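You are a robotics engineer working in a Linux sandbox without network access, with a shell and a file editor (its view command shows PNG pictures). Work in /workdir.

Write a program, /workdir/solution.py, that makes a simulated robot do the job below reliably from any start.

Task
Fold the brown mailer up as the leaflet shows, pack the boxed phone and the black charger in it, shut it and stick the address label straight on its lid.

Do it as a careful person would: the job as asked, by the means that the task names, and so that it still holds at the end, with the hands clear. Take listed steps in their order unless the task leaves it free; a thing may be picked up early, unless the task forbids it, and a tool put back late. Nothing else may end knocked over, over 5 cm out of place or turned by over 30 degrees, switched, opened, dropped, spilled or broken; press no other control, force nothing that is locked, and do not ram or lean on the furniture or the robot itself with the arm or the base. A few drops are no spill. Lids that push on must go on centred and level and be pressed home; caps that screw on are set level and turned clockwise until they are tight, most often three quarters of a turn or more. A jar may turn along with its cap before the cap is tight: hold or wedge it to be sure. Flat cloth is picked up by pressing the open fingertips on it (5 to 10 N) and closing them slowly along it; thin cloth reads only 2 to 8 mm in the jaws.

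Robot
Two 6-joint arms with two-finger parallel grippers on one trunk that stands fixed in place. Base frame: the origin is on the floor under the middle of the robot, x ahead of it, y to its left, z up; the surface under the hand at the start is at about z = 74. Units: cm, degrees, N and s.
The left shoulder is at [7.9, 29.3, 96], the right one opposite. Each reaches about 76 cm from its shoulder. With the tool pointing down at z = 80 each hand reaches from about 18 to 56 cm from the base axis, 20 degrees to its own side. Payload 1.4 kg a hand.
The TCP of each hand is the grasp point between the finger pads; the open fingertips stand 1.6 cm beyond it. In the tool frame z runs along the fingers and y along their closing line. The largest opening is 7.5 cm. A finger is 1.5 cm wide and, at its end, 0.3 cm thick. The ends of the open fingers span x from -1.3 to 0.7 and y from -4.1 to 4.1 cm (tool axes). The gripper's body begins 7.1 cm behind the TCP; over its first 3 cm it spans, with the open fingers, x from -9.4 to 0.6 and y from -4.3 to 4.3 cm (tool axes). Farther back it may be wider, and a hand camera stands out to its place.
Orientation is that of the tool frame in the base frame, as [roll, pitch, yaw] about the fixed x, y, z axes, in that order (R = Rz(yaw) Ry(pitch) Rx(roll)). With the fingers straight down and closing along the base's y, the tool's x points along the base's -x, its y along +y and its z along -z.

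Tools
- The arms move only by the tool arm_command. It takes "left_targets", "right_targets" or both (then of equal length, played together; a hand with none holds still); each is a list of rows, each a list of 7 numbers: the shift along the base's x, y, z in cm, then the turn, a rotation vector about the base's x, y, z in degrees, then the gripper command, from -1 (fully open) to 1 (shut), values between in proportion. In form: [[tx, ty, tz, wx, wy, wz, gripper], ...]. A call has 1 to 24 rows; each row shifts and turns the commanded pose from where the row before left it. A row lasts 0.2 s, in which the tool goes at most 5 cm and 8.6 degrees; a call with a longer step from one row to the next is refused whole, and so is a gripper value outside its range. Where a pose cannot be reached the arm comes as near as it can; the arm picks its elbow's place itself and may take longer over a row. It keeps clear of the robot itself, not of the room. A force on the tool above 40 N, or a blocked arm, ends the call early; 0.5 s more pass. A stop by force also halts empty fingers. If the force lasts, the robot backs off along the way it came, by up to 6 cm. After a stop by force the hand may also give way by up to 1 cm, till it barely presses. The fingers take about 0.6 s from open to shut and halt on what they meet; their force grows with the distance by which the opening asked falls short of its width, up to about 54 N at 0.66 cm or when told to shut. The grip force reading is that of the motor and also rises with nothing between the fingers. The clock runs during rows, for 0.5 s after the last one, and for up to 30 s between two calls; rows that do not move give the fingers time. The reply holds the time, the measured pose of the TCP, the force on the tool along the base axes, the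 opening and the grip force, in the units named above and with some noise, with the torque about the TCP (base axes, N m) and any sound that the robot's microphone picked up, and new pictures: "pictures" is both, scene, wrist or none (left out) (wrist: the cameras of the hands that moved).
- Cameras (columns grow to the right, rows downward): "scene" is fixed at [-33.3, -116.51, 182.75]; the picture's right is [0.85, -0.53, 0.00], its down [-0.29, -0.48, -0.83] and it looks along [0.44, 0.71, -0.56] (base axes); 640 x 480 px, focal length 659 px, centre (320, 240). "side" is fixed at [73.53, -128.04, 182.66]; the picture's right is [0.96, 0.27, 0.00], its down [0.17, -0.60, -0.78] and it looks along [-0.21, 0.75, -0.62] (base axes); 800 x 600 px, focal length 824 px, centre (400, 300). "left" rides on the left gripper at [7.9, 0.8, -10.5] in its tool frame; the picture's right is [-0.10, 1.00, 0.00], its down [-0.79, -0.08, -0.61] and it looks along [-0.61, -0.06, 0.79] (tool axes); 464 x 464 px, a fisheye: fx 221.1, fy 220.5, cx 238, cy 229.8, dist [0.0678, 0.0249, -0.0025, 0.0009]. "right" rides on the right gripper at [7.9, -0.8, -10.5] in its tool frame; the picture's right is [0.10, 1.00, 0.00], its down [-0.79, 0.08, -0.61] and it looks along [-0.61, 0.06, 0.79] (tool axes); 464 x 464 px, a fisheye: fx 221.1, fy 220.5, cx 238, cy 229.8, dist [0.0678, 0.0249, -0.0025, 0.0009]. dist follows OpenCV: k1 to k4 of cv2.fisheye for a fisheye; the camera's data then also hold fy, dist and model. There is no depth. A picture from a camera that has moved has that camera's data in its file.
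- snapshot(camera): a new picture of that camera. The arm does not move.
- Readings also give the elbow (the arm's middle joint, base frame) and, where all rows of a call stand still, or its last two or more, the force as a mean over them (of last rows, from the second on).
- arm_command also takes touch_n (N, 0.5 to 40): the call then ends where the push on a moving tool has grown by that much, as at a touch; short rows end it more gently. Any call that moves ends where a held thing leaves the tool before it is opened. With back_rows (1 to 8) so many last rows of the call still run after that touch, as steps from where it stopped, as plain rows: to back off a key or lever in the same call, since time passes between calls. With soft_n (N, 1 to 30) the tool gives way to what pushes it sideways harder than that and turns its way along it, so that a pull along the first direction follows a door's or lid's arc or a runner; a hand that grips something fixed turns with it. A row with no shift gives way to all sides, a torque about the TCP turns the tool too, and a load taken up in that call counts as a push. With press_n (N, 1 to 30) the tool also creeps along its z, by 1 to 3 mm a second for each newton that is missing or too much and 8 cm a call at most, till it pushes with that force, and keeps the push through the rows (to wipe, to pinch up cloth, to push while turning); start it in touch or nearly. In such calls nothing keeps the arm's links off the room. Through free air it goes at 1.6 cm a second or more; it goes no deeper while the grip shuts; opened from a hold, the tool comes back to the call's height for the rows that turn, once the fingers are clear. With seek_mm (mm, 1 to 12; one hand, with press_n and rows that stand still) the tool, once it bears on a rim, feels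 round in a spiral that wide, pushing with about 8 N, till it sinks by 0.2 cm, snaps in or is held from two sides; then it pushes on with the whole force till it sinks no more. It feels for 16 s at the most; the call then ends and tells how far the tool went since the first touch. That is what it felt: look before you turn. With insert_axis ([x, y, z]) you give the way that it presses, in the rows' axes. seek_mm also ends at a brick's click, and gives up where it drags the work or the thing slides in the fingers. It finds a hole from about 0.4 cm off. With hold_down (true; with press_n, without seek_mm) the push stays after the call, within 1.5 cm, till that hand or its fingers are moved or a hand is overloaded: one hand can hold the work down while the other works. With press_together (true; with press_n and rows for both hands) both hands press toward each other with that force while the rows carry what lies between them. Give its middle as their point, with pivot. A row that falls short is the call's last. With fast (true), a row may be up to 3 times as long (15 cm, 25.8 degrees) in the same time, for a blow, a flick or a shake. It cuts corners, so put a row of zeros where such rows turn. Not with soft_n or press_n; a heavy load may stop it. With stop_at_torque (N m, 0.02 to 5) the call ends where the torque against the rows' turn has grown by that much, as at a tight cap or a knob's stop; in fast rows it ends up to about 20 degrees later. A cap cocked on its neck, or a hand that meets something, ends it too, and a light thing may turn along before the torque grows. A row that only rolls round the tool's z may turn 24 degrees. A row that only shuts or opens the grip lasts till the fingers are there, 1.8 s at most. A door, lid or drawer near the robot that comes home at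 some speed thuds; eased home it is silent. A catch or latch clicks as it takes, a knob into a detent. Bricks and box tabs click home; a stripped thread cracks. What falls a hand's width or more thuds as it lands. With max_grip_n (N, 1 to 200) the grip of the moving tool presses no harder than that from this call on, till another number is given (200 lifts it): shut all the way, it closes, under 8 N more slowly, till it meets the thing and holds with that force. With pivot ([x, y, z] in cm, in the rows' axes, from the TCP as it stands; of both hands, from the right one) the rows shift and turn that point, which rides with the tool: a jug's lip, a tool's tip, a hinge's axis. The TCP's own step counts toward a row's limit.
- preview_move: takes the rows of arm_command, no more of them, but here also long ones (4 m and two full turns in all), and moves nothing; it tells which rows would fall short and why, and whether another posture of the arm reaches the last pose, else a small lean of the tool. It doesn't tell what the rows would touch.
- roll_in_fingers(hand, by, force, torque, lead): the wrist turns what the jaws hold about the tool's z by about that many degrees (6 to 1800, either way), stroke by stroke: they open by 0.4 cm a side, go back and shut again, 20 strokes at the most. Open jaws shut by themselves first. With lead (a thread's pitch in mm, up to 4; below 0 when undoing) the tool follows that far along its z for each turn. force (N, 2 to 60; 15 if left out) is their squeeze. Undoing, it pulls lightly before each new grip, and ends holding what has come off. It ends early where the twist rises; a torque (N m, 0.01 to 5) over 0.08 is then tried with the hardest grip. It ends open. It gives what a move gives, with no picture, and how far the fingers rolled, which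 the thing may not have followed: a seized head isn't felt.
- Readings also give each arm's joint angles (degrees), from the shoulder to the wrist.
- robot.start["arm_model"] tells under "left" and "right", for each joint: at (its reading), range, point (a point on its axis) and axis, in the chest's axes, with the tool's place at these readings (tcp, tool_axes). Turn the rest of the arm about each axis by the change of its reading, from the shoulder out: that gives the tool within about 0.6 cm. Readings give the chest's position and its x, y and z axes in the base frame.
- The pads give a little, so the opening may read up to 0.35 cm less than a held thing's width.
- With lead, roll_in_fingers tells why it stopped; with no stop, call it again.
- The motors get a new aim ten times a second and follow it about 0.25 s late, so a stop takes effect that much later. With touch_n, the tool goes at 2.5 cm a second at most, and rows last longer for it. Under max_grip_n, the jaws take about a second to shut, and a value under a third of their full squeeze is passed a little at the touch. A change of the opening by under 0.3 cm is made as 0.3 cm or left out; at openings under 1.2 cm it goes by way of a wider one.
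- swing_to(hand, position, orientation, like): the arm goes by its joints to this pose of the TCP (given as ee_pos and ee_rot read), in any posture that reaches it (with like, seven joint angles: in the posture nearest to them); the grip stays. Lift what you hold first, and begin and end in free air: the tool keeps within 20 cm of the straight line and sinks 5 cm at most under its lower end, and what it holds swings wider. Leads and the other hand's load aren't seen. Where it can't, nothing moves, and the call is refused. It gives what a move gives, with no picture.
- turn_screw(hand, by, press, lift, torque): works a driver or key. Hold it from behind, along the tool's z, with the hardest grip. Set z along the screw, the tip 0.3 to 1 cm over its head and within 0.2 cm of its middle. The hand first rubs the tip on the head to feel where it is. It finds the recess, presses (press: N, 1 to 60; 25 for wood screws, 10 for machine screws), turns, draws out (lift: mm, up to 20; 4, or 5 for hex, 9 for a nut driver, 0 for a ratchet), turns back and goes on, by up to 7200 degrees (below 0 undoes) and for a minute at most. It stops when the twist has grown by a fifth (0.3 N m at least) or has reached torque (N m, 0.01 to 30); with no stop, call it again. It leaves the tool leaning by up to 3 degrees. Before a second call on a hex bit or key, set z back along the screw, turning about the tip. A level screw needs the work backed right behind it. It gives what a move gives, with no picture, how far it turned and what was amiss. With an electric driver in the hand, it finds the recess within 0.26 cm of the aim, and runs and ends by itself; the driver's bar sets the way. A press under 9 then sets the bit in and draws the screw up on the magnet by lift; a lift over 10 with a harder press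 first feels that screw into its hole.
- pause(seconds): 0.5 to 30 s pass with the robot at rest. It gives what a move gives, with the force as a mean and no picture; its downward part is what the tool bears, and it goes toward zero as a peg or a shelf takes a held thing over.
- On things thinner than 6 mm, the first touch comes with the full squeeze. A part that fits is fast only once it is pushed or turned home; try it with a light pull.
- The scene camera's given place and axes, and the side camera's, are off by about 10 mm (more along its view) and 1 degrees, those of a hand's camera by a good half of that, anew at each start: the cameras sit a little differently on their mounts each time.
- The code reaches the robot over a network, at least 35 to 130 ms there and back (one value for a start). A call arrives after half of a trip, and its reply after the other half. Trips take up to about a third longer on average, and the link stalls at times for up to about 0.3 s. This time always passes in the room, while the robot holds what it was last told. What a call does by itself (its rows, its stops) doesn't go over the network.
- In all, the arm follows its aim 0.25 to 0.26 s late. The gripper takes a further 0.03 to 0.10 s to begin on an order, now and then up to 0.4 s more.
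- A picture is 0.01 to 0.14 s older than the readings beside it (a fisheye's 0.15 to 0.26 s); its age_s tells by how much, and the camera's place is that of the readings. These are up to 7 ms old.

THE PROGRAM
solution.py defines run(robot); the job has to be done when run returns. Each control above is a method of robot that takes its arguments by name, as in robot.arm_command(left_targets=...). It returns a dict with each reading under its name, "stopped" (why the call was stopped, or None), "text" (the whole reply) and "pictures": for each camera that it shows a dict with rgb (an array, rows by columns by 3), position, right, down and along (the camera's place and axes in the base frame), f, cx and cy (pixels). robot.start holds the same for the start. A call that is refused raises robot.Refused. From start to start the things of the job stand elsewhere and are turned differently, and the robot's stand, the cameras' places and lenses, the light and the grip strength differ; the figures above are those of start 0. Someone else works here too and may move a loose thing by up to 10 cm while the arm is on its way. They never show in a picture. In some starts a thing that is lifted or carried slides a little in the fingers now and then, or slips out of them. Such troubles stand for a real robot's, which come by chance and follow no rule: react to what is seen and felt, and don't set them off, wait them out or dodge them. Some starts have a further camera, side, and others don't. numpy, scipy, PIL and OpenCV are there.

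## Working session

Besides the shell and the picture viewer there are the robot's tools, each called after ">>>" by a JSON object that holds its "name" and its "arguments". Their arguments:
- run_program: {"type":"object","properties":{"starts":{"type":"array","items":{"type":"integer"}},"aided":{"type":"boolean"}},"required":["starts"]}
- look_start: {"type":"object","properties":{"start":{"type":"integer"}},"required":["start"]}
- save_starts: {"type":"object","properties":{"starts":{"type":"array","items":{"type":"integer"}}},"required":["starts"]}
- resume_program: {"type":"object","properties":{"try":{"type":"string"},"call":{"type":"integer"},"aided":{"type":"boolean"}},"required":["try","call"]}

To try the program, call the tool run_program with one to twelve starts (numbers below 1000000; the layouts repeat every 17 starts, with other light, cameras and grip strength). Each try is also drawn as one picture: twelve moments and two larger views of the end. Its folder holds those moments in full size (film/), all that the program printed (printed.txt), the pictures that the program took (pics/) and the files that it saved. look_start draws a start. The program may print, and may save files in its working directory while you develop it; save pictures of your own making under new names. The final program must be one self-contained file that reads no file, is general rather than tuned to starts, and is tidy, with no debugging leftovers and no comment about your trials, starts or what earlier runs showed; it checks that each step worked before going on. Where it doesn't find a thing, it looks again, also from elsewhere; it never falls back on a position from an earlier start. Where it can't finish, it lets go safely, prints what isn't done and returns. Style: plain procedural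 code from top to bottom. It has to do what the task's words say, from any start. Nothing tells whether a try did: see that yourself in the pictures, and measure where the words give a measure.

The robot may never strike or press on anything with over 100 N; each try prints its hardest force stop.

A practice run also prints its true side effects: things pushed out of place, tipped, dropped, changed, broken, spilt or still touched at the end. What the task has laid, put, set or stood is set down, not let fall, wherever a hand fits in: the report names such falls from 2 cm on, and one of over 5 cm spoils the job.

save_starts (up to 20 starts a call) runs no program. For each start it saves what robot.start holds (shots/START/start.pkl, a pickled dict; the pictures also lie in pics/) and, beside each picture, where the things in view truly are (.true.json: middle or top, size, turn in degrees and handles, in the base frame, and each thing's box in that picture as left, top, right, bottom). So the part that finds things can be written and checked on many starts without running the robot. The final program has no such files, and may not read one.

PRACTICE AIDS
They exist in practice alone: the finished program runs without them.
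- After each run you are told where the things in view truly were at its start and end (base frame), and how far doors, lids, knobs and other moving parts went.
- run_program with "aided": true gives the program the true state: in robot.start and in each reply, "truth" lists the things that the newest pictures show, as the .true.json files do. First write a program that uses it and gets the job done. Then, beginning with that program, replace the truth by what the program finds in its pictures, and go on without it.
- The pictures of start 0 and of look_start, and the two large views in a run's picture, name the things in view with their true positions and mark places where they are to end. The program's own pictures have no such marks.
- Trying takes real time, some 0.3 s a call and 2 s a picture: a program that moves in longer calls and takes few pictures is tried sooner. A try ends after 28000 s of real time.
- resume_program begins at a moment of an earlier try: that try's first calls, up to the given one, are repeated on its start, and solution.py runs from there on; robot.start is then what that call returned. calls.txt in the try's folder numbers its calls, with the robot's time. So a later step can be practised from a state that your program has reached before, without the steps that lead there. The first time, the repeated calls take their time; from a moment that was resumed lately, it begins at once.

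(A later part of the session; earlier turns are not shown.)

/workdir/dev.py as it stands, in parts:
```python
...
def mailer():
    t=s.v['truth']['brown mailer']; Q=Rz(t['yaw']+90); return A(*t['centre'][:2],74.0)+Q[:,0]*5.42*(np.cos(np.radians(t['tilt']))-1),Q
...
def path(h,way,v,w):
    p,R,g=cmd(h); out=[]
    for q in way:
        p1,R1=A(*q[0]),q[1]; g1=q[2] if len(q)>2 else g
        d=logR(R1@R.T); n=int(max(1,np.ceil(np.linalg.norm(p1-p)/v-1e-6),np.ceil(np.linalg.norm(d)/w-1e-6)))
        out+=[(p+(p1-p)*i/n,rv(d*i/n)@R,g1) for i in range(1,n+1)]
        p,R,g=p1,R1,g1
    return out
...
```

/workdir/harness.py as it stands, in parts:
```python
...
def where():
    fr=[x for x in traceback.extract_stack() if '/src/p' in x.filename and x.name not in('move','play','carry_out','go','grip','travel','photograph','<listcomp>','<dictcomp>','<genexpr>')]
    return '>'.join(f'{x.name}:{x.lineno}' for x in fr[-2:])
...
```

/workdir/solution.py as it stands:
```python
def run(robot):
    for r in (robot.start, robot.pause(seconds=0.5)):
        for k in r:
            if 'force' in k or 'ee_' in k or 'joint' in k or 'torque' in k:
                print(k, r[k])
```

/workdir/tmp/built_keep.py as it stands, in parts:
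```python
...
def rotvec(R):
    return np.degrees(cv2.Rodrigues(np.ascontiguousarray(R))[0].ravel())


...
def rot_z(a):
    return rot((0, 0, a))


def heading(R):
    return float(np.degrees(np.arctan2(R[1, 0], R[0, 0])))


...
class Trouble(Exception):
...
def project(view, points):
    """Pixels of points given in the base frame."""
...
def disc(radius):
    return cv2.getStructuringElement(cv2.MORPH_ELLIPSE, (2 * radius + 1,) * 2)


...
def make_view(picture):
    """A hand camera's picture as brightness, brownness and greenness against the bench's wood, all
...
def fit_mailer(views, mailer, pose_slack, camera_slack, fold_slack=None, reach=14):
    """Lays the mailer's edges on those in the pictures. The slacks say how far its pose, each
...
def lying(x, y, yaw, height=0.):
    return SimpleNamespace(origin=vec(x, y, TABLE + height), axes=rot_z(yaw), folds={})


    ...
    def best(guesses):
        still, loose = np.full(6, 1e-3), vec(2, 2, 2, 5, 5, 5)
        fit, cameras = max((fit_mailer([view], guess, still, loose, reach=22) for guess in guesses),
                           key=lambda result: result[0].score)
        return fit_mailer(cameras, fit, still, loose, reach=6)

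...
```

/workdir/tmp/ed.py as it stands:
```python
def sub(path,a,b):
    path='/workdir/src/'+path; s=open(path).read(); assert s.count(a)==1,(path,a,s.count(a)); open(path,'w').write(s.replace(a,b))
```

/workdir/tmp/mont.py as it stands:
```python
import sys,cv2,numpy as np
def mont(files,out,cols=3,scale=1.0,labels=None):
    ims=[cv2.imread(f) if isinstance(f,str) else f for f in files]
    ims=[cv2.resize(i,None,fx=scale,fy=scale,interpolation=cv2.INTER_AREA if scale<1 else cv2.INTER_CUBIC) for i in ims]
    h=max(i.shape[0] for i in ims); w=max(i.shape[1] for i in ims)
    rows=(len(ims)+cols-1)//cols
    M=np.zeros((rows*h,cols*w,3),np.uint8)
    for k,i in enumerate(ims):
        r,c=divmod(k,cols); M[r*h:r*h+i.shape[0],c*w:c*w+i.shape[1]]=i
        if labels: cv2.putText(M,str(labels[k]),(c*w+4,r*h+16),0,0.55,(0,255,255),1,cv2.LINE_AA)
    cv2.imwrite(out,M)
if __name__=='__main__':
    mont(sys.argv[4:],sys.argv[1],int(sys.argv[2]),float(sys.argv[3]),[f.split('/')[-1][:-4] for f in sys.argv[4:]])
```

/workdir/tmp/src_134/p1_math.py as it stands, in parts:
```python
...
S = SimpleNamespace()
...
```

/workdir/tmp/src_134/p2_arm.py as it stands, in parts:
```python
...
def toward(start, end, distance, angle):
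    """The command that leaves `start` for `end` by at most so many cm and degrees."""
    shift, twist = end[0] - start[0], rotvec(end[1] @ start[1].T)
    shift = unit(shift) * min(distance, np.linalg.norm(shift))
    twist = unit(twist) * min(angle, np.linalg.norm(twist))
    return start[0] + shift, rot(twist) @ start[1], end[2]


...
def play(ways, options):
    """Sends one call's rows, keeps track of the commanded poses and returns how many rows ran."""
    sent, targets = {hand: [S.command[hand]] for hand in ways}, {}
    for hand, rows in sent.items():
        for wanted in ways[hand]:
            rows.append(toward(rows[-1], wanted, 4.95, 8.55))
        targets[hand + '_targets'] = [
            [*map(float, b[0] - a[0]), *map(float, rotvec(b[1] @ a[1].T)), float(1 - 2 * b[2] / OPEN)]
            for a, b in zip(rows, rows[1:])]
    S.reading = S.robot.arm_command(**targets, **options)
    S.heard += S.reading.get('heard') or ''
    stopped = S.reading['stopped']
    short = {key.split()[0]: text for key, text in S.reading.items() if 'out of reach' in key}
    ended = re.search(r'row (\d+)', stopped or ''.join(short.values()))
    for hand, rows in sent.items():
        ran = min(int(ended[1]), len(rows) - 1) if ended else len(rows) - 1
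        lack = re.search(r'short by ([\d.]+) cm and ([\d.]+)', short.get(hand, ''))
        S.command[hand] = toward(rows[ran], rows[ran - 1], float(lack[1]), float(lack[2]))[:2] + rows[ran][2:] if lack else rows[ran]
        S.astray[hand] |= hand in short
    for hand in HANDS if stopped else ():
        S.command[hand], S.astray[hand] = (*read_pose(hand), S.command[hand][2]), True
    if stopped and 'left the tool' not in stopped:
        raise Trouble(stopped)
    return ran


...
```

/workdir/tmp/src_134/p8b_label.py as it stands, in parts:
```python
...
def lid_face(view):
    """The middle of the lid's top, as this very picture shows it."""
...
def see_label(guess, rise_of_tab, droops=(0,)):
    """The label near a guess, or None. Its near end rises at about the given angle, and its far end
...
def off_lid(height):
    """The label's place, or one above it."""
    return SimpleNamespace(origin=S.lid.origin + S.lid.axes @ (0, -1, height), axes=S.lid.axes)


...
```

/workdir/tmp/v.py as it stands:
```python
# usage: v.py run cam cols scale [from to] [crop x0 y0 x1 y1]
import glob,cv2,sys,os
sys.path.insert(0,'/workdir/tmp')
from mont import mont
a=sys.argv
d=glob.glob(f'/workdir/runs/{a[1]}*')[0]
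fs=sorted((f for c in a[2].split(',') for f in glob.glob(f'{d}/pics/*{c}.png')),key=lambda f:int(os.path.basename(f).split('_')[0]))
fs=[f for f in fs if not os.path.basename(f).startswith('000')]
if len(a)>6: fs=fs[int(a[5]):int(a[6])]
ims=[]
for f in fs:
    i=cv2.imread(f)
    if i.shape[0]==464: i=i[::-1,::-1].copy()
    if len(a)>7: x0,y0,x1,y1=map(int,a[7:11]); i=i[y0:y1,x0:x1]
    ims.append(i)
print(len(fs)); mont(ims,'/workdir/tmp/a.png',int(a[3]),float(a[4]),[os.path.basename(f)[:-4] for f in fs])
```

>>> {"name": "resume_program", "arguments": {"try": "134_start166", "call": 144}}

```text
start 166: the program ran to its end; ended at 224 s after 1 calls; force stops 1, the hardest at 40 N; side effects: parcel is still touched; parcel front is still touched; picture: runs/136_start166/film.png
truly, at the start (base frame, cm): brown mailer middle [29.6, -7.1, 74.1], turned -85.0 degrees; boxed phone middle [49.1, -35.3, 74.8], turned -171.0 degrees; brown mailer inside top [30.0, -7.1, 74.3], turned -85.0 degrees; black charger middle [31.2, -38.1, 75.0], turned 99.0 degrees; address label middle [50.2, 29.7, 81.5], turned -76.0 degrees; brown mailer left outer wall middle [28.4, 5.9, 74.1], turned to -0.0 degrees (shut 90.0, open 0.0); brown mailer right inner wall middle [31.5, -27.2, 74.1], turned to 0.0 degrees (shut 90.0, open 0.0); brown mailer left wall top middle [28.1, 9.5, 74.1], turned to 0.0 degrees (shut 90.0, open 0.0); brown mailer right wall top middle [31.2, -23.7, 74.1], turned to 0.0 degrees (shut 90.0, open 0.0); brown mailer left front ear middle [20.1, 3.9, 74.1], turned to -0.0 degrees (shut 90.0, open 0.0); brown mailer left inner wall middle [27.8, 13.0, 74.1], turned to 0.0 degrees (shut 90.0, open 0.0); brown mailer right outer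 wall middle [30.9, -20.2, 74.1], turned to -0.0 degrees (shut 90.0, open 0.0); brown mailer left back ear middle [37.0, 5.5, 74.1], turned to 0.0 degrees (shut 90.0, open 0.0); brown mailer right back ear middle [39.2, -18.1, 74.1], turned to 0.0 degrees (shut 90.0, open 0.0); brown mailer right front ear middle [22.3, -19.7, 74.1], turned to -0.0 degrees (shut 90.0, open 0.0); brown mailer front wall middle [21.1, -7.9, 74.1], turned to -0.0 degrees (shut 90.0, open 0.0)
truly, at the end (base frame, cm): brown mailer middle [38.5, -0.2, 74.1], turned -92.0 degrees; boxed phone middle [49.1, -35.3, 74.8], turned -171.0 degrees; brown mailer inside top [38.9, -0.3, 74.3], turned -92.0 degrees; black charger middle [31.2, -38.1, 75.0], turned 99.0 degrees; address label middle [50.2, 29.7, 81.5], turned -76.0 degrees; brown mailer back wall middle [47.0, -0.5, 75.2], turned to 19.0 degrees (shut 90.0, open 0.0); brown mailer front wall middle [35.3, -0.2, 76.6], turned to 131.4 degrees (shut 90.0, open 0.0); brown mailer left front ear middle [35.5, 11.7, 76.5], turned to 0.2 degrees (shut 90.0, open 0.0); brown mailer left back ear middle [46.3, 8.9, 77.4], turned to 92.4 degrees (shut 90.0, open 0.0); brown mailer right back ear middle [45.8, -9.9, 77.4], turned to 90.5 degrees (shut 90.0, open 0.0); brown mailer left outer wall middle [38.9, 12.9, 74.2], turned to 0.1 degrees (shut 90.0, open 0.0); brown mailer right outer wall middle [38.2, -13.3, 74.2], turned to 0.2 degrees (shut 90.0, open 0.0); brown mailer right front ear middle [34.8, -12.0, 76.5], turned to -0.4 degrees (shut 90.0, open 0.0); brown mailer lid middle [55.0, -0.7, 78.0], turned to -0.0 degrees (shut 90.0, open 0.0); brown mailer left wall top middle [39.0, 16.4, 74.2], turned to -0.0 degrees (shut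 90.0, open 0.0); brown mailer right wall top middle [38.1, -16.9, 74.2], turned to -0.0 degrees (shut 90.0, open 0.0)
truly, parts that move: brown mailer left outer wall turns from 90 (shut) to 0 (open) degrees: -0 at the start, -0 to 0.2 on the way, 0.1 at the end; brown mailer right inner wall turns from 90 (shut) to 0 (open) degrees: 0 at the start, 0 to 0 on the way, -0 at the end; brown mailer left wall top turns from 90 (shut) to 0 (open) degrees: 0 at the start, 0 to 0.1 on the way, -0 at the end; brown mailer right wall top turns from 90 (shut) to 0 (open) degrees: 0 at the start, 0 to 0 on the way, -0 at the end; brown mailer left front ear turns from 90 (shut) to 0 (open) degrees: -0 at the start, -6.4 to 0.2 on the way, 0.2 at the end; brown mailer left inner wall turns from 90 (shut) to 0 (open) degrees: 0 at the start, 0 to 0 on the way, 0 at the end; brown mailer right outer wall turns from 90 (shut) to 0 (open) degrees: -0 at the start, -0 to 1.2 on the way, 0.2 at the end; brown mailer left back ear turns from 90 (shut) to 0 (open) degrees: 0 at the start, 0 to 172 on the way, 92.4 at the end
left_ee_pos [38.92, 3.07, 79.62]
left_ee_rot [177.6, 29.2, 89.6]
left_contact_force [-0.7, -0.7, 2.3]
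left_torque [0.0, 0.14, 0.0]
left_grip_force 0.7
left_joint angles [35.1, 33.4, 0.0, 106.3, 20.7, 67.9, -50.8]
right_ee_pos [41.3, -1.07, 76.75]
right_ee_rot [147.9, 2.7, 173.7]
right_contact_force [0.1, -0.3, -0.1]
right_torque [0.11, -0.02, 0.0]
right_grip_force 0.0
right_joint angles [27.4, 46.1, 0.0, 98.3, 14.4, 65.2, 37.7]
left joints allow a turn about the tool's z of [60.0, -180.0]
left_ee_pos [38.93, 3.06, 79.62]
left_ee_rot [177.6, 29.2, 89.6]
left_contact_force [-1.0, 0.1, 3.3]
left_mean force [-1.0, 0.12, 2.64]
left_torque [0.02, 0.14, 0.02]
left_grip_force 0.8
left_joint angles [35.1, 33.4, 0.0, 106.3, 20.7, 67.9, -50.8]
right_ee_pos [41.35, -1.12, 76.71]
right_ee_rot [148.1, 2.9, 173.6]
right_contact_force [-0.9, -0.5, 0.8]
right_mean force [-0.1, 0.03, 0.79]
right_torque [0.01, 0.04, -0.02]
right_grip_force 0.1
right_joint angles [27.4, 46.1, 0.0, 98.3, 14.4, 65.5, 37.7]
```

```bash
cd /workdir; cp tmp/built_keep.py solution.py; python tmp/v.py 134_start161 right 5 0.85 -15 999 60 150 410 464; tail -60 runs/134_start161/calls.txt | awk '{printf "%s:%s:%s ", $1,$2,substr($4,1,4)}'
```

```text
15
397:731.9:arm_ 398:734.1:arm_ 399:735.7:arm_ 400:738.1:arm_ 401:738.1:snap 402:738.2:snap 403:740.9:arm_ 404:741.0:snap 405:745.2:arm_ 406:745.3:snap 407:747.0:arm_ 408:748.3:arm_ 409:749.9:arm_ 410:751.1:arm_ 411:752.0:arm_ 412:753.0:arm_ 413:754.0:arm_ 414:755.8:arm_ 415:757.8:arm_ 416:760.1:arm_ 417:760.2:snap 418:762.0:arm_ 419:762.1:snap 420:764.9:arm_ 421:765.0:snap 422:766.7:arm_ 423:766.7:snap 424:768.2:arm_ 425:768.3:snap 426:769.8:arm_ 427:775.2:arm_ 428:777.0:arm_ 429:778.6:arm_ 430:780.8:arm_ 431:782.3:arm_ 432:784.3:arm_ 433:787.1:arm_ 434:787.2:snap 435:787.3:snap 436:791.5:arm_ 437:793.1:arm_ 438:796.5:arm_ 439:798.1:arm_ 440:801.1:arm_ 441:802.7:arm_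 442:806.3:arm_ 443:807.8:arm_ 444:811.6:arm_ 445:813.2:arm_ 446:817.0:arm_ 447:818.6:arm_ 448:820.0:arm_ 449:820.0:snap 450:820.2:snap 451:821.3:arm_ 452:823.5:arm_ 453:823.6:snap 454:823.7:snap 455:825.4:arm_ 456:827.2:arm_ 
```

View /workdir/tmp/a.png

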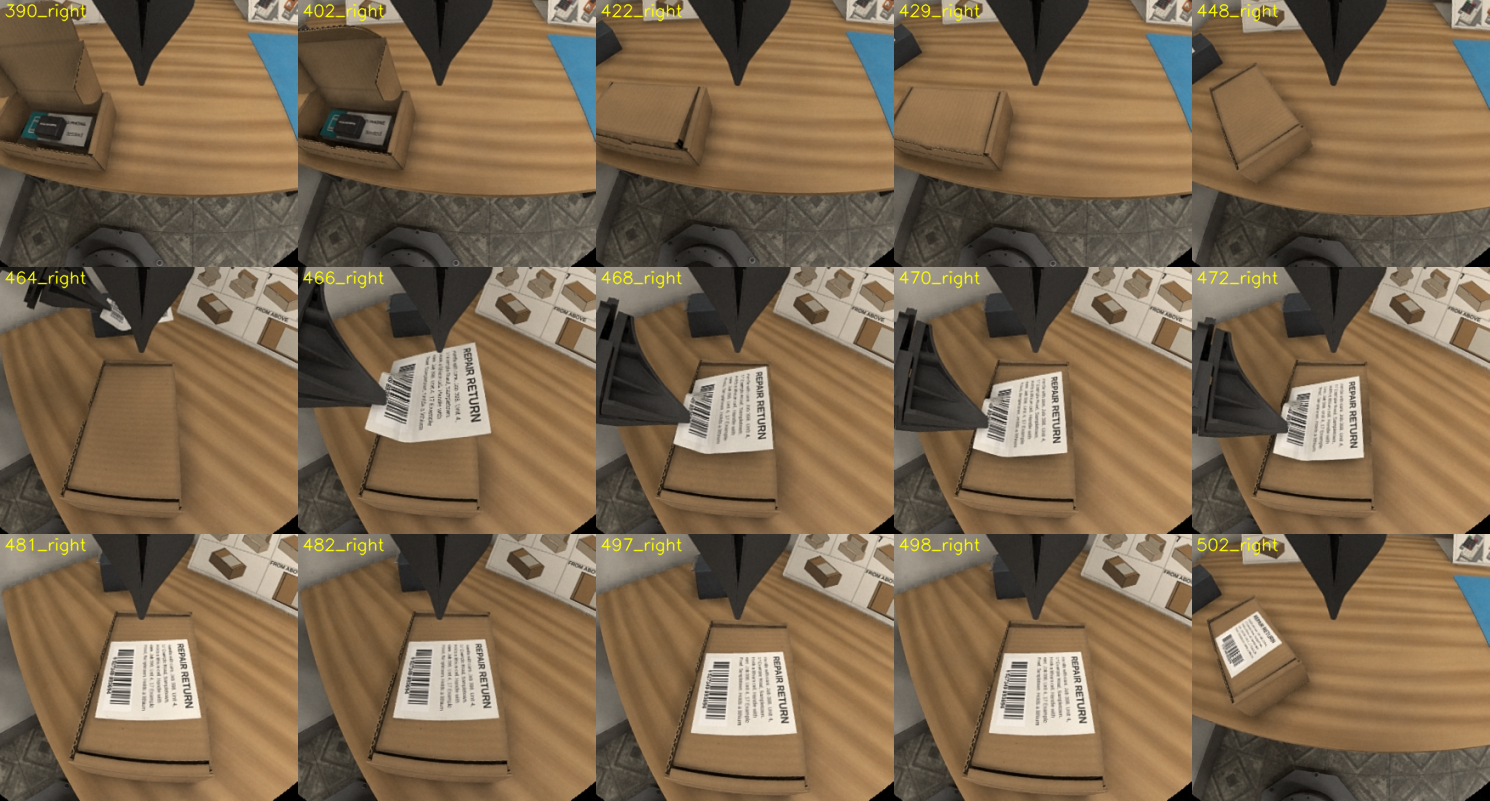

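```bash
cd /workdir; grep -H "left the tool" runs/1[23]*/log.txt | cut -c1-190 | awk -F'>' '{print}' | sed 's/ [LR]\[.*STOP/ STOP/' | cut -c1-110 | awk '{print $2}' | sort | uniq -c | sort -rn | head -20; echo; for d in runs/133_start*; do echo $d; grep -h "LOOK label" $d/log.txt | cut -c1-200 | sed 's/| T.*rel/rel/; s/fd.*//' | tail -5; done | head -80
```

```text
     14 tuck_flap:139>follow:108
      3 tuck_flap:137>follow:106
      2 fold_side:337>lock_side:310
      2 fold_side:328>square_front_wall:235
      1 side_locked:363>look:66
      1 roll_side:311
      1 roll_side:308
      1 fold_side:354>lock_side:322
      1 fold_side:353>lock_side:321
      1 fold_side:338>let_go:55
      1 fold_side:336>roll_side:297

runs/133_start136
   LOOK label 0.73 [ 0.46 -1.13  2.67] [-0.3 23.2  1.4] rel[ 0.8 -1.3] yaw2 t35 z[80.8, 86.5] 
   LOOK label 0.78 [ 0.21 -1.45  2.59] [-1.1 22.   1.2] rel[ 0.5 -1.5] yaw0 t32 z[80.8, 86.0] 
   LOOK label 0.78 [ 0.13 -1.18  2.54] [-1.1 20.5  0.2] rel[ 0.4 -1.2] yaw-1 t30 z[80.8, 85.7] 
   LOOK label 0.93 [ 0.71 -1.21  0.32] [ 0.7 -0.7 -5. ] rel[ 0.7 -1.2] yaw-6 t3 z[80.4, 80.9] 
   LOOK label 0.94 [ 0.72 -1.21  0.2 ] [-0.2  0.1 -5.1] rel[ 0.7 -1.2] yaw-6 t3 z[80.4, 80.9] 
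runs/133_start137
   LOOK label 0.77 [ 0.35 -1.11  3.3 ] [ 0.5 37.4  1.4] rel[ 0.3 -1.2] yaw2 t44 z[80.7, 87.5] 
   LOOK label 0.82 [ 0.04 -1.35  3.  ] [-1.1 34.8  1.6] rel[-0.  -1.3] yaw2 t39 z[80.7, 86.7] 
   LOOK label 0.84 [-0.05 -1.24  2.89] [-0.6 33.4  0.2] rel[-0.1 -1.3] yaw0 t37 z[80.7, 86.6] 
   LOOK label 0.94 [ 0.08 -1.39  0.32] [ 0.9 -1.1 -3.6] rel[ 0.1 -1.4] yaw-4 t3 z[80.4, 80.8] 
   LOOK label 0.94 [ 0.17 -1.44  0.25] [ 1.1  0.1 -4.2] rel[ 0.1 -1.4] yaw-4 t3 z[80.4, 80.8] 
runs/133_start138
   LOOK label 0.84 [ 0.63 -1.02  4.65] [-0.4 13.7 -0.3] rel[ 0.9 -0.9] yaw0 t19 z[83.6, 87.9] 
   LOOK label 0.86 [ 0.47 -0.85  3.1 ] [-0.8  8.1  0.5] rel[ 0.7 -0.7] yaw1 t14 z[82.4, 85.8] 
   LOOK label 0.87 [ 0.02 -0.88  1.4 ] [-0.3  7.2  0.6] rel[ 0.2 -0.7] yaw1 t13 z[80.8, 84.0] 
   LOOK label 0.95 [-0.11 -0.88  0.3 ] [-0.7 -0.2  1.7] rel[-0.1 -0.8] yaw1 t3 z[80.4, 80.9] 
   LOOK label 0.95 [-0.11 -0.85  0.17] [-0.2 -0.3  2.1] rel[-0.1 -0.8] yaw1 t3 z[80.4, 80.8] 
runs/133_start139
   LOOK label 0.84 [ 1.07 -1.    5.15] [0.2 2.  0.3] rel[ 1.1 -0.9] yaw0 t6 z[85.3, 88.1] 
   LOOK label 0.79 [ 0.14 -0.65  2.17] [-0.5  1.7  0.4] rel[ 0.3 -0.5] yaw0 t7 z[82.3, 85.2] 
   LOOK label 0.82 [ 0.03 -0.83  0.95] [ 0.2  1.5 -0.5] rel[ 0.2 -0.7] yaw0 t6 z[81.1, 83.8] 
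   LOOK label 0.95 [-0.05 -1.01  0.29] [-0.7 -0.5  1.3] rel[-0.  -0.9] yaw2 t3 z[80.4, 80.8] 
   LOOK label 0.95 [-0.05 -0.98  0.26] [-0.2 -0.4  1.2] rel[-0.  -0.9] yaw1 t3 z[80.4, 80.8] 
runs/133_start140
   LOOK label 0.82 [ 0.27 -1.04  1.12] [-1.2  3.3  0.8] rel[ 0.4 -0.5] yaw2 t10 z[80.8, 83.8] 
   LOOK label 0.83 [ 0.16 -1.04  0.99] [-0.7  2.4  0.9] rel[ 0.3 -0.5] yaw2 t9 z[80.8, 83.6] 
   LOOK label 0.83 [-0.01 -1.04  0.82] [-0.3  1.6  0.3] rel[ 0.1 -0.6] yaw1 t9 z[80.7, 83.4] 
   LOOK label 0.95 [ 0.02 -1.03  0.38] [ 0.6 -0.2  1.2] rel[ 0.1 -0.7] yaw2 t3 z[80.4, 80.8] 
   LOOK label 0.95 [ 0.03 -1.02  0.38] [ 0.8 -0.6  1.4] rel[ 0.1 -0.7] yaw2 t3 z[80.4, 80.8] 
runs/133_start141
   LOOK label 0.77 [ 0.33 -0.95  3.38] [-2.7  6.3  1. ] rel[ 0.6 -0.8] yaw2 t14 z[82.7, 86.7] 
   LOOK label 0.82 [ 0.09 -1.03  1.37] [-2.2  4.6  1.6] rel[ 0.4 -0.7] yaw2 t13 z[80.8, 84.4] 
   LOOK label 0.83 [ 0.03 -1.04  1.11] [-0.8  3.4  0.8] rel[ 0.3 -0.8] yaw0 t13 z[80.8, 84.1] 
   LOOK label 0.95 [ 0.05 -0.91  0.16] [ 0.8 -1.8  1.4] rel[ 0.1 -0.9] yaw1 t3 z[80.4, 80.8] 
   LOOK label 0.95 [ 0.12 -0.96  0.21] [-0.5 -0.3  1.2] rel[ 0.1 -0.9] yaw1 t3 z[80.4, 80.8] 
runs/133_start142
   LOOK label 0.64 [ 1.01 -0.5   4.57] [-0.2 -2.8  1.2] rel[ 0.8 -0.9] yaw1 t11 z[85.4, 88.0] 
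   LOOK label 0.67 [ 0.49 -0.64  2.03] [ 1.3 -4.4  0.8] rel[ 0.5 -1. ] yaw0 t11 z[83.2, 85.7] 
   LOOK label 0.7 [-0.05 -0.7   0.72] [ 3.2 -7.5  0.3] rel[ 0.  -1.1] yaw0 t11 z[81.8, 84.4] 
   LOOK label 0.96 [-0.57 -1.44  0.18] [-0.  -0.2 -0.2] rel[-0.6 -1.4] yaw-1 t3 z[80.3, 80.8] 
   LOOK label 0.96 [-0.55 -1.45  0.22] [ 0.   0.1 -0.3] rel[-0.5 -1.4] yaw-1 t3 z[80.3, 80.8] 
runs/133_start145
   LOOK label 0.51 [-0.19 -0.99  2.12] [ 1.4 -4.6  0.6] rel[-0.  -1.4] yaw-2 t22 z[81.7, 85.3] 
   LOOK label 0.55 [-0.17 -1.02  0.82] [ 0.4 -6.2 -0.4] rel[ 0.  -1.3] yaw-2 t22 z[80.4, 83.8] 
   LOOK label 0.57 [-0.11 -1.09  0.78] [-1.1 -7.3 -0.9] rel[ 0.  -1.3] yaw-2 t21 z[80.4, 83.6] 
   LOOK label 0.95 [-0.   -1.61  0.26] [ 0.1  0.2 -2.5] rel[ 0.  -1.3] yaw-2 t3 z[80.4, 81.0] 
   LOOK label 0.95 [-0.02 -1.36  0.26] [-0.8  0.3 -2.3] rel[ 0.  -1.3] yaw-2 t3 z[80.4, 81.0] 
runs/133_start146
   LOOK label 0.73 [ 0.34 -0.93  3.02] [-1.   4.5  0.1] rel[ 0.4 -0.7] yaw1 t6 z[83.0, 85.8] 
   LOOK label 0.75 [ 0.17 -1.    1.35] [-1.2  3.2 -0.1] rel[ 0.3 -0.7] yaw1 t6 z[81.2, 84.0] 
   LOOK label 0.76 [ 0.04 -0.97  0.82] [-0.8  2.1 -0.1] rel[ 0.2 -0.7] yaw0 t7 z[80.8, 83.5] 
   LOOK label 0.93 [-0.08 -1.03  0.5 ] [ 0.1 -1.6  1. ] rel[-0.  -0.9] yaw0 t3 z[80.4, 80.9] 
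   LOOK label 0.95 [-0.02 -1.04  0.38] [-0.1 -0.3  1. ] rel[-0.  -0.9] yaw0 t3 z[80.4, 80.8] 
runs/133_start148
runs/133_start150
   LOOK label 0.67 [ 0.61 -0.36  4.67] [ 0.7 -0.8  4.9] rel[ 0.6 -0.1] yaw7 t13 z[84.7, 88.2] 
   LOOK label 0.69 [ 0.07 -0.9   2.57] [ 2.4 -1.6  2.8] rel[ 0.1 -0.8] yaw4 t13 z[82.7, 86.3] 
   LOOK label 0.75 [ 0.09 -0.97  0.93] [ 4.3 -4.6  0.5] rel[ 0.3 -1. ] yaw1 t11 z[81.2, 84.6] 
   LOOK label 0.94 [-0.01 -1.04  0.3 ] [-0.5 -0.5 -0.4] rel[-0.  -0.9] yaw0 t3 z[80.4, 81.0] 
   LOOK label 0.95 [-0.03 -1.01  0.23] [ 0.  -0.4 -0.5] rel[ 0. -1.] yaw0 t3 z[80.4, 80.8] 
runs/133_start152
   LOOK label 0.83 [ 0.19 -0.98  1.9 ] [0.3 9.3 0.2] rel[ 0.5 -0.8] yaw-2 t21 z[80.8, 84.4] 
   LOOK label 0.83 [ 0.2  -0.97  1.61] [-0.   6.6 -0.1] rel[ 0.5 -0.8] yaw-2 t18 z[80.8, 84.0] 
   LOOK label 0.84 [ 0.08 -0.93  1.37] [-0.2  4.2 -0.5] rel[ 0.3 -0.7] yaw-2 t15 z[80.8, 83.7] 
   LOOK label 0.95 [ 0.15 -0.81  0.34] [ 0.5  0.  -2.3] rel[ 0.1 -0.8] yaw-3 t2 z[80.4, 81.0] 
   LOOK label 0.94 [ 0.08 -0.83  0.42] [ 0.6 -1.5 -2.2] rel[ 0.1 -0.8] yaw-3 t2 z[80.4, 81.0] 
```

```bash
cd /workdir; cat runs/134_start161/pics/472_right.json; echo; cat tmp/ls3.py; cat tmp/stub.py; cat build.py; cat tmp/ed.py; cat tmp/l.sh tmp/g.sh; grep -n '.\{125,\}' solution.py | cut -c1-60
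```

```text
{"position": [36.96, -7.16, 100.53], "right": [-0.7618, 0.6445, 0.0649], "down": [0.3995, 0.3886, 0.8303], "along": [0.5099, 0.6585, -0.5535], "f": 221.1, "cx": 238.0, "cy": 229.8, "fy": 220.5, "dist": [0.0678, 0.0249, -0.0025, 0.0009], "model": "fisheye", "age_s": 0.219}
import sys; sys.path[:0]=['/workdir','/workdir/tmp']
from ls1 import *
patch('spot',lambda n,h:S.things[n]); 
def fnd(n,v): t=S.things[n]; t.score=1; return t
patch('find',fnd)
patch('lid_face',lambda v:SimpleNamespace(origin=S.mailer.origin+UP*6.6,axes=S.mailer.axes))
def sl(g,b,d=(0,)):
    g.match=g.seen=1
    if len(d)>1: g.axes=g.axes@rot_y(22)
    return g
patch('see_label',sl)
import p8b_label; p8b_label.print=lambda *a:None
for n,((x,y,yaw),wall) in enumerate(zip(LAB,WALL)):
    f=setup(38,(-10,2,-4)[n%3]); f.held=0; S.things={'label':lying(x,y,yaw,7.5)}; S.wood=table_grid(0,1.)[...,1]<=wall+1
    S.mailer.folds.update(lid=91,back=90,flap=88)
    try:
        for name,act,check in M.STEPS[19:]: act(); check()
    except Trouble as e: print(n,name,'TROUBLE',e)
    L=S.things['label']
    print(n,S.label_grasp,round(min(room_left(label_pose(L,ahead=-3)),room_left(label_pose(L,lift=1,twist=-16))),1),'; '.join(f'{k[0]} {k[1]} {v}' for k,v in W.items()))
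import sys; sys.path.insert(0,'/workdir')
import harness
def run(robot):
    harness.run(robot)
# joins src/p*.py into one file
import re,sys,glob
parts=sorted(glob.glob('/workdir/src/p*.py'),key=lambda p:re.sub(r'p(\d)_',r'p\1a_',p))
text='\n\n'.join(re.sub(r'^from p\d\w* import \*\n+','',open(p).read(),flags=re.M) for p in parts)
open(sys.argv[1] if len(sys.argv)>1 else '/workdir/solution.py','w').write(text)
print(len(text.splitlines()),'lines')
def sub(path,a,b):
    path='/workdir/src/'+path; s=open(path).read(); assert s.count(a)==1,(path,a,s.count(a)); open(path,'w').write(s.replace(a,b))
#!/bin/bash
# compact log summary: l.sh RUNprefix
for d in /workdir/runs/$1*; do echo "-- $(basename $d)"; grep -E '^==|LOOK|rouble|TROUBLE|STOP|SHORT|NOTE' $d/log.txt | sed 's/  */ /g' | cut -c1-${2:-230}; done
#!/bin/bash
# g.sh RUN from to : compact film log
sed 's/  */ /g; s/\[ /[/g; s/ [a-z_]*:[0-9]*>/ /; s/(row [0-9]*: the arm would/(/' /workdir/runs/$1*/log.txt | sed -n ${2:-1},${3:-999}p | cut -c1-${4:-220}
240:        S.command[hand] = toward(rows[ran], rows[ran - 1
955:                        for tipped in np.linspace(0, bas
1587:    go(hand, pose(165, 2), pose(140, 4.5), pose(120, 6.
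```

```bash
cd /workdir; cat > tmp/lab134.py <<'E'
# offline: label vs lid from the saved right-hand pictures of a built run
import sys,glob,json; sys.path[:0]=['/workdir/src']
from p9_main import *
import p8b_label
np.set_printoptions(precision=2,suppress=True,linewidth=200)
def load(f):
    d=json.load(open(f[:-3]+'json')); d['rgb']=cv2.imread(f)[...,::-1].copy(); v=make_view(d)
    Rm=np.array([[0.10,1,0],[-0.79,0.08,-0.61],[-0.61,0.06,0.79]]).T; u,_,vt=np.linalg.svd(Rm); Rm=u@vt
    R=v.axes@Rm.T; p=v.position-R@vec(7.9,-0.8,-10.5)
    y,z=np.mgrid[-7:7:0.08,-17:1.8:0.08]; own=np.where(z>-5.2,abs(y)<1.2-0.35*z,abs(y)<4.8)
    px=project(v,p+np.c_[np.full(own.sum(),.78),y[own],z[own]]@R.T); c=np.zeros_like(v.open)
    c[tuple(np.clip(px[:,::-1].round().astype(int),0,463).T)]=1; v.open*=1-cv2.dilate(c,disc(3)); v.clear*=v.open; v.tool=(p,R); return v
folds={'front':88,'back':88,'lid':93,'flap':88}
for h in HANDS: folds.update({h+' wall':90,h+' rim':82,h+' liner':98,h+' front ear':90,h+' back ear':90,h+' wing':90})
for d in sorted(glob.glob(f'/workdir/runs/{sys.argv[1]}*')):
    fs=sorted(glob.glob(d+'/pics/*_right.png')); ls=sorted(glob.glob(d+'/pics/*_left.png'))
    last_left=ls[-2]; fs=[f for f in fs if f>last_left[:-9]][:-1]
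    v=load(fs[0]); p,R=v.tool; yaw=heading(R)-90; best=None
    for du,dv,dy in product((-1.5,0,1.5),(-1.5,0,1.5),(-4,4)):
        tip=p+R[:,2]*TIP; g=lying(*(tip+rot_z(yaw)@vec(-1.8+du,dv,0))[:2],yaw+dy); g.folds=dict(folds)
        fit,_=fit_mailer([v],g,vec(1.5,1.5,1.5,4,4,4),np.full(6,1e-3),{'lid':1.5,'back':1.5})
        if best is None or fit.score>best.score: best=fit
    S.mailer=best; S.lid=lid_face(v); print(d[-12:],round(best.match,2))
    guess=off_lid(6.3); droops=range(-15,56,14)
    for f in fs[1:-4]:
        v=load(f); p8b_label.photograph=lambda h:v
        c=[see_label(g,35,dr) for g,dr in [(guess,droops)]+[(off_lid(h),(0,12,24)) for h in (3.5,2,1)]]
        l=max([x for x in c if x],key=lambda x:x.match,default=None)
        if l: print('  ',f[-13:-10],round(l.match,2),(l.origin-S.lid.origin)@S.lid.axes,rotvec(S.lid.axes.T@l.axes).round(1)); guess=l; droops=(0,)
    v=load(fs[-1]); best=None
    for du,dv,dz in product((-1,0,1),(-1,0,1),(0,)):
        g=SimpleNamespace(origin=S.mailer.origin+vec(du,dv,dz),axes=S.mailer.axes,folds=S.mailer.folds)
        fit,_=fit_mailer([v],g,vec(1,1,1,3,3,3),np.full(6,1e-3),{'lid':1.5,'back':1.5})
        if best is None or fit.score>best.score: best=fit
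    S.mailer=best; S.lid=lid_face(v); p8b_label.photograph=lambda h:v; l=see_label(off_lid(0),11)
    if l: print('   END',round(l.match,2),(l.origin-S.lid.origin)@S.lid.axes,rotvec(S.lid.axes.T@l.axes).round(1))
E
time python tmp/lab134.py 134_start
```

```text
134_start153 0.4
   476 0.53 [0.04 0.76 1.15] [ 1.1 -9.9 -4.4]
   478 0.78 [-0.2   1.08  0.73] [  3.7 -14.1  -3.5]
   480 0.77 [-0.11  1.21  0.68] [  4.8 -16.7  -1.7]
   END 0.93 [-0.59  1.07  0.3 ] [ 0.2 -2.  -1.1]
134_start154 0.37
   468 0.63 [-0.36  1.02  6.16] [-2.3  8.5 -0.9]
   470 0.75 [-0.35  1.04  2.92] [ 1.5  7.8 -1.7]
   472 0.76 [-0.12  0.85  1.62] [ 1.1  7.7 -1.2]
   474 0.79 [-0.2   1.01  0.73] [ 1.1 -0.4 -1.1]
   END 0.92 [-0.3   0.89  0.46] [-0.8  2.1  1.1]Traceback (most recent call last):
  File "/workdir/tmp/lab134.py", line 23, in <module>
    S.mailer=best; S.lid=lid_face(v); print(d[-12:],round(best.match,2))
                         ~~~~~~~~^^^
  File "/workdir/src/p8b_label.py", line 98, in lid_face
    raise Trouble('the lid was not found')
p1_math.Trouble: the lid was not found

real	0m15.959s
user	0m15.964s
sys	0m0.052s
```

```bash
cd /workdir/tmp; python - <<'E'
from ed import sub
sub('p2_arm.py',"""        S.command[hand] = toward(rows[ran], rows[ran - 1], float(lack[1]), float(lack[2]))[:2] + rows[ran][2:] if lack else rows[ran]
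""","""        reached = toward(rows[ran], rows[ran - 1], *map(float, lack.groups())) if lack else rows[ran]
        S.command[hand] = *reached[:2], rows[ran][2]
""")
import glob
for f in glob.glob('/workdir/src/p*.py'):
    for i,l in enumerate(open(f)):
        if len(l)>121: print(f[13:],i+1,len(l),l.rstrip())
E
cd /workdir; python - <<'E'
# names defined but never used
import ast,re
src=open('solution.py').read(); t=ast.parse(src)
names=[n.name for n in t.body if isinstance(n,(ast.FunctionDef,ast.ClassDef))]
for n in t.body:
    if isinstance(n,ast.Assign):
        for x in ast.walk(n.targets[0]):
            if isinstance(x,ast.Name): names.append(x.id)
print([n for n in names if len(re.findall(r'\b'+n+r'\b',src))<2])
from collections import Counter
print([n for n,c in Counter(names).items() if c>1])
top=set(names)
for f in t.body:
    if isinstance(f,ast.FunctionDef):
        st={x.id for x in ast.walk(f) if isinstance(x,ast.Name) and isinstance(x.ctx,ast.Store)}|{a.arg for g in ast.walk(f) if isinstance(g,ast.FunctionDef) for a in g.args.args}
        ld={x.id for x in ast.walk(f) if isinstance(x,ast.Name) and isinstance(x.ctx,ast.Load)}
        if st-ld-{'_'}: print('unused',f.name,st-ld-{'_'})
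        if st&top: print('shadow',f.name,st&top)
for a in sorted(set(re.findall(r'\bS\.(\w+)',src))): print(a,len(re.findall(r'\bS\.'+a+r'\b',src)),end='; ')
E
```

```text
p7_fold.py 113 125         return aim('left', point, lean(24 * ramp(angle, 178, 30), 28), OUT, OPEN - 1.5 * ramp(angle, 60, 110), FRONT, force)
p6_handle.py 61 143                         for tipped in np.linspace(0, base + back, 2 + int(base + back) // 20) if abs(tipped - guess.folds.get('base', 0)) > 4]
p8_pack.py 89 128     go(hand, pose(165, 2), pose(140, 4.5), pose(120, 6.5), pose(90, OPEN), pose(70, OPEN), pose(60, OPEN, radius=8), speed=1.5)
p4_calib.py 26 122     finger = (abs(y) - view.opening / 2 > -0.25 + 0.1 * np.minimum(z, 0)) & (abs(y) - view.opening / 2 < 0.75 - 0.35 * z)
p4_calib.py 56 122     return -pose_jacobian(view, points, normals, view.position), offsets, strength * np.clip(2 * brightening - 0.3, 0, 1)
['rays']
[]
shadow goal {'lean'}
shadow placed_edges {'pick'}
shadow edge_marks {'slope'}
shadow pull_to_edges {'aim'}
shadow finger_marks {'slope'}
shadow solve_calibration {'aim'}
shadow lean {'forward'}
shadow press {'spot'}
unused fold_score {'panel'}
shadow pack {'forward'}
arm 8; astray 7; carried 8; command 27; error 12; first 7; free 6; heard 4; holder 9; label 5; label_grasp 10; lid 15; locked 4; mailer 35; mat 4; mount 3; place 5; places 8; reading 11; robot 4; side_place 4; sightings 5; things 23; views 3; wood 3; zone 4; 
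```

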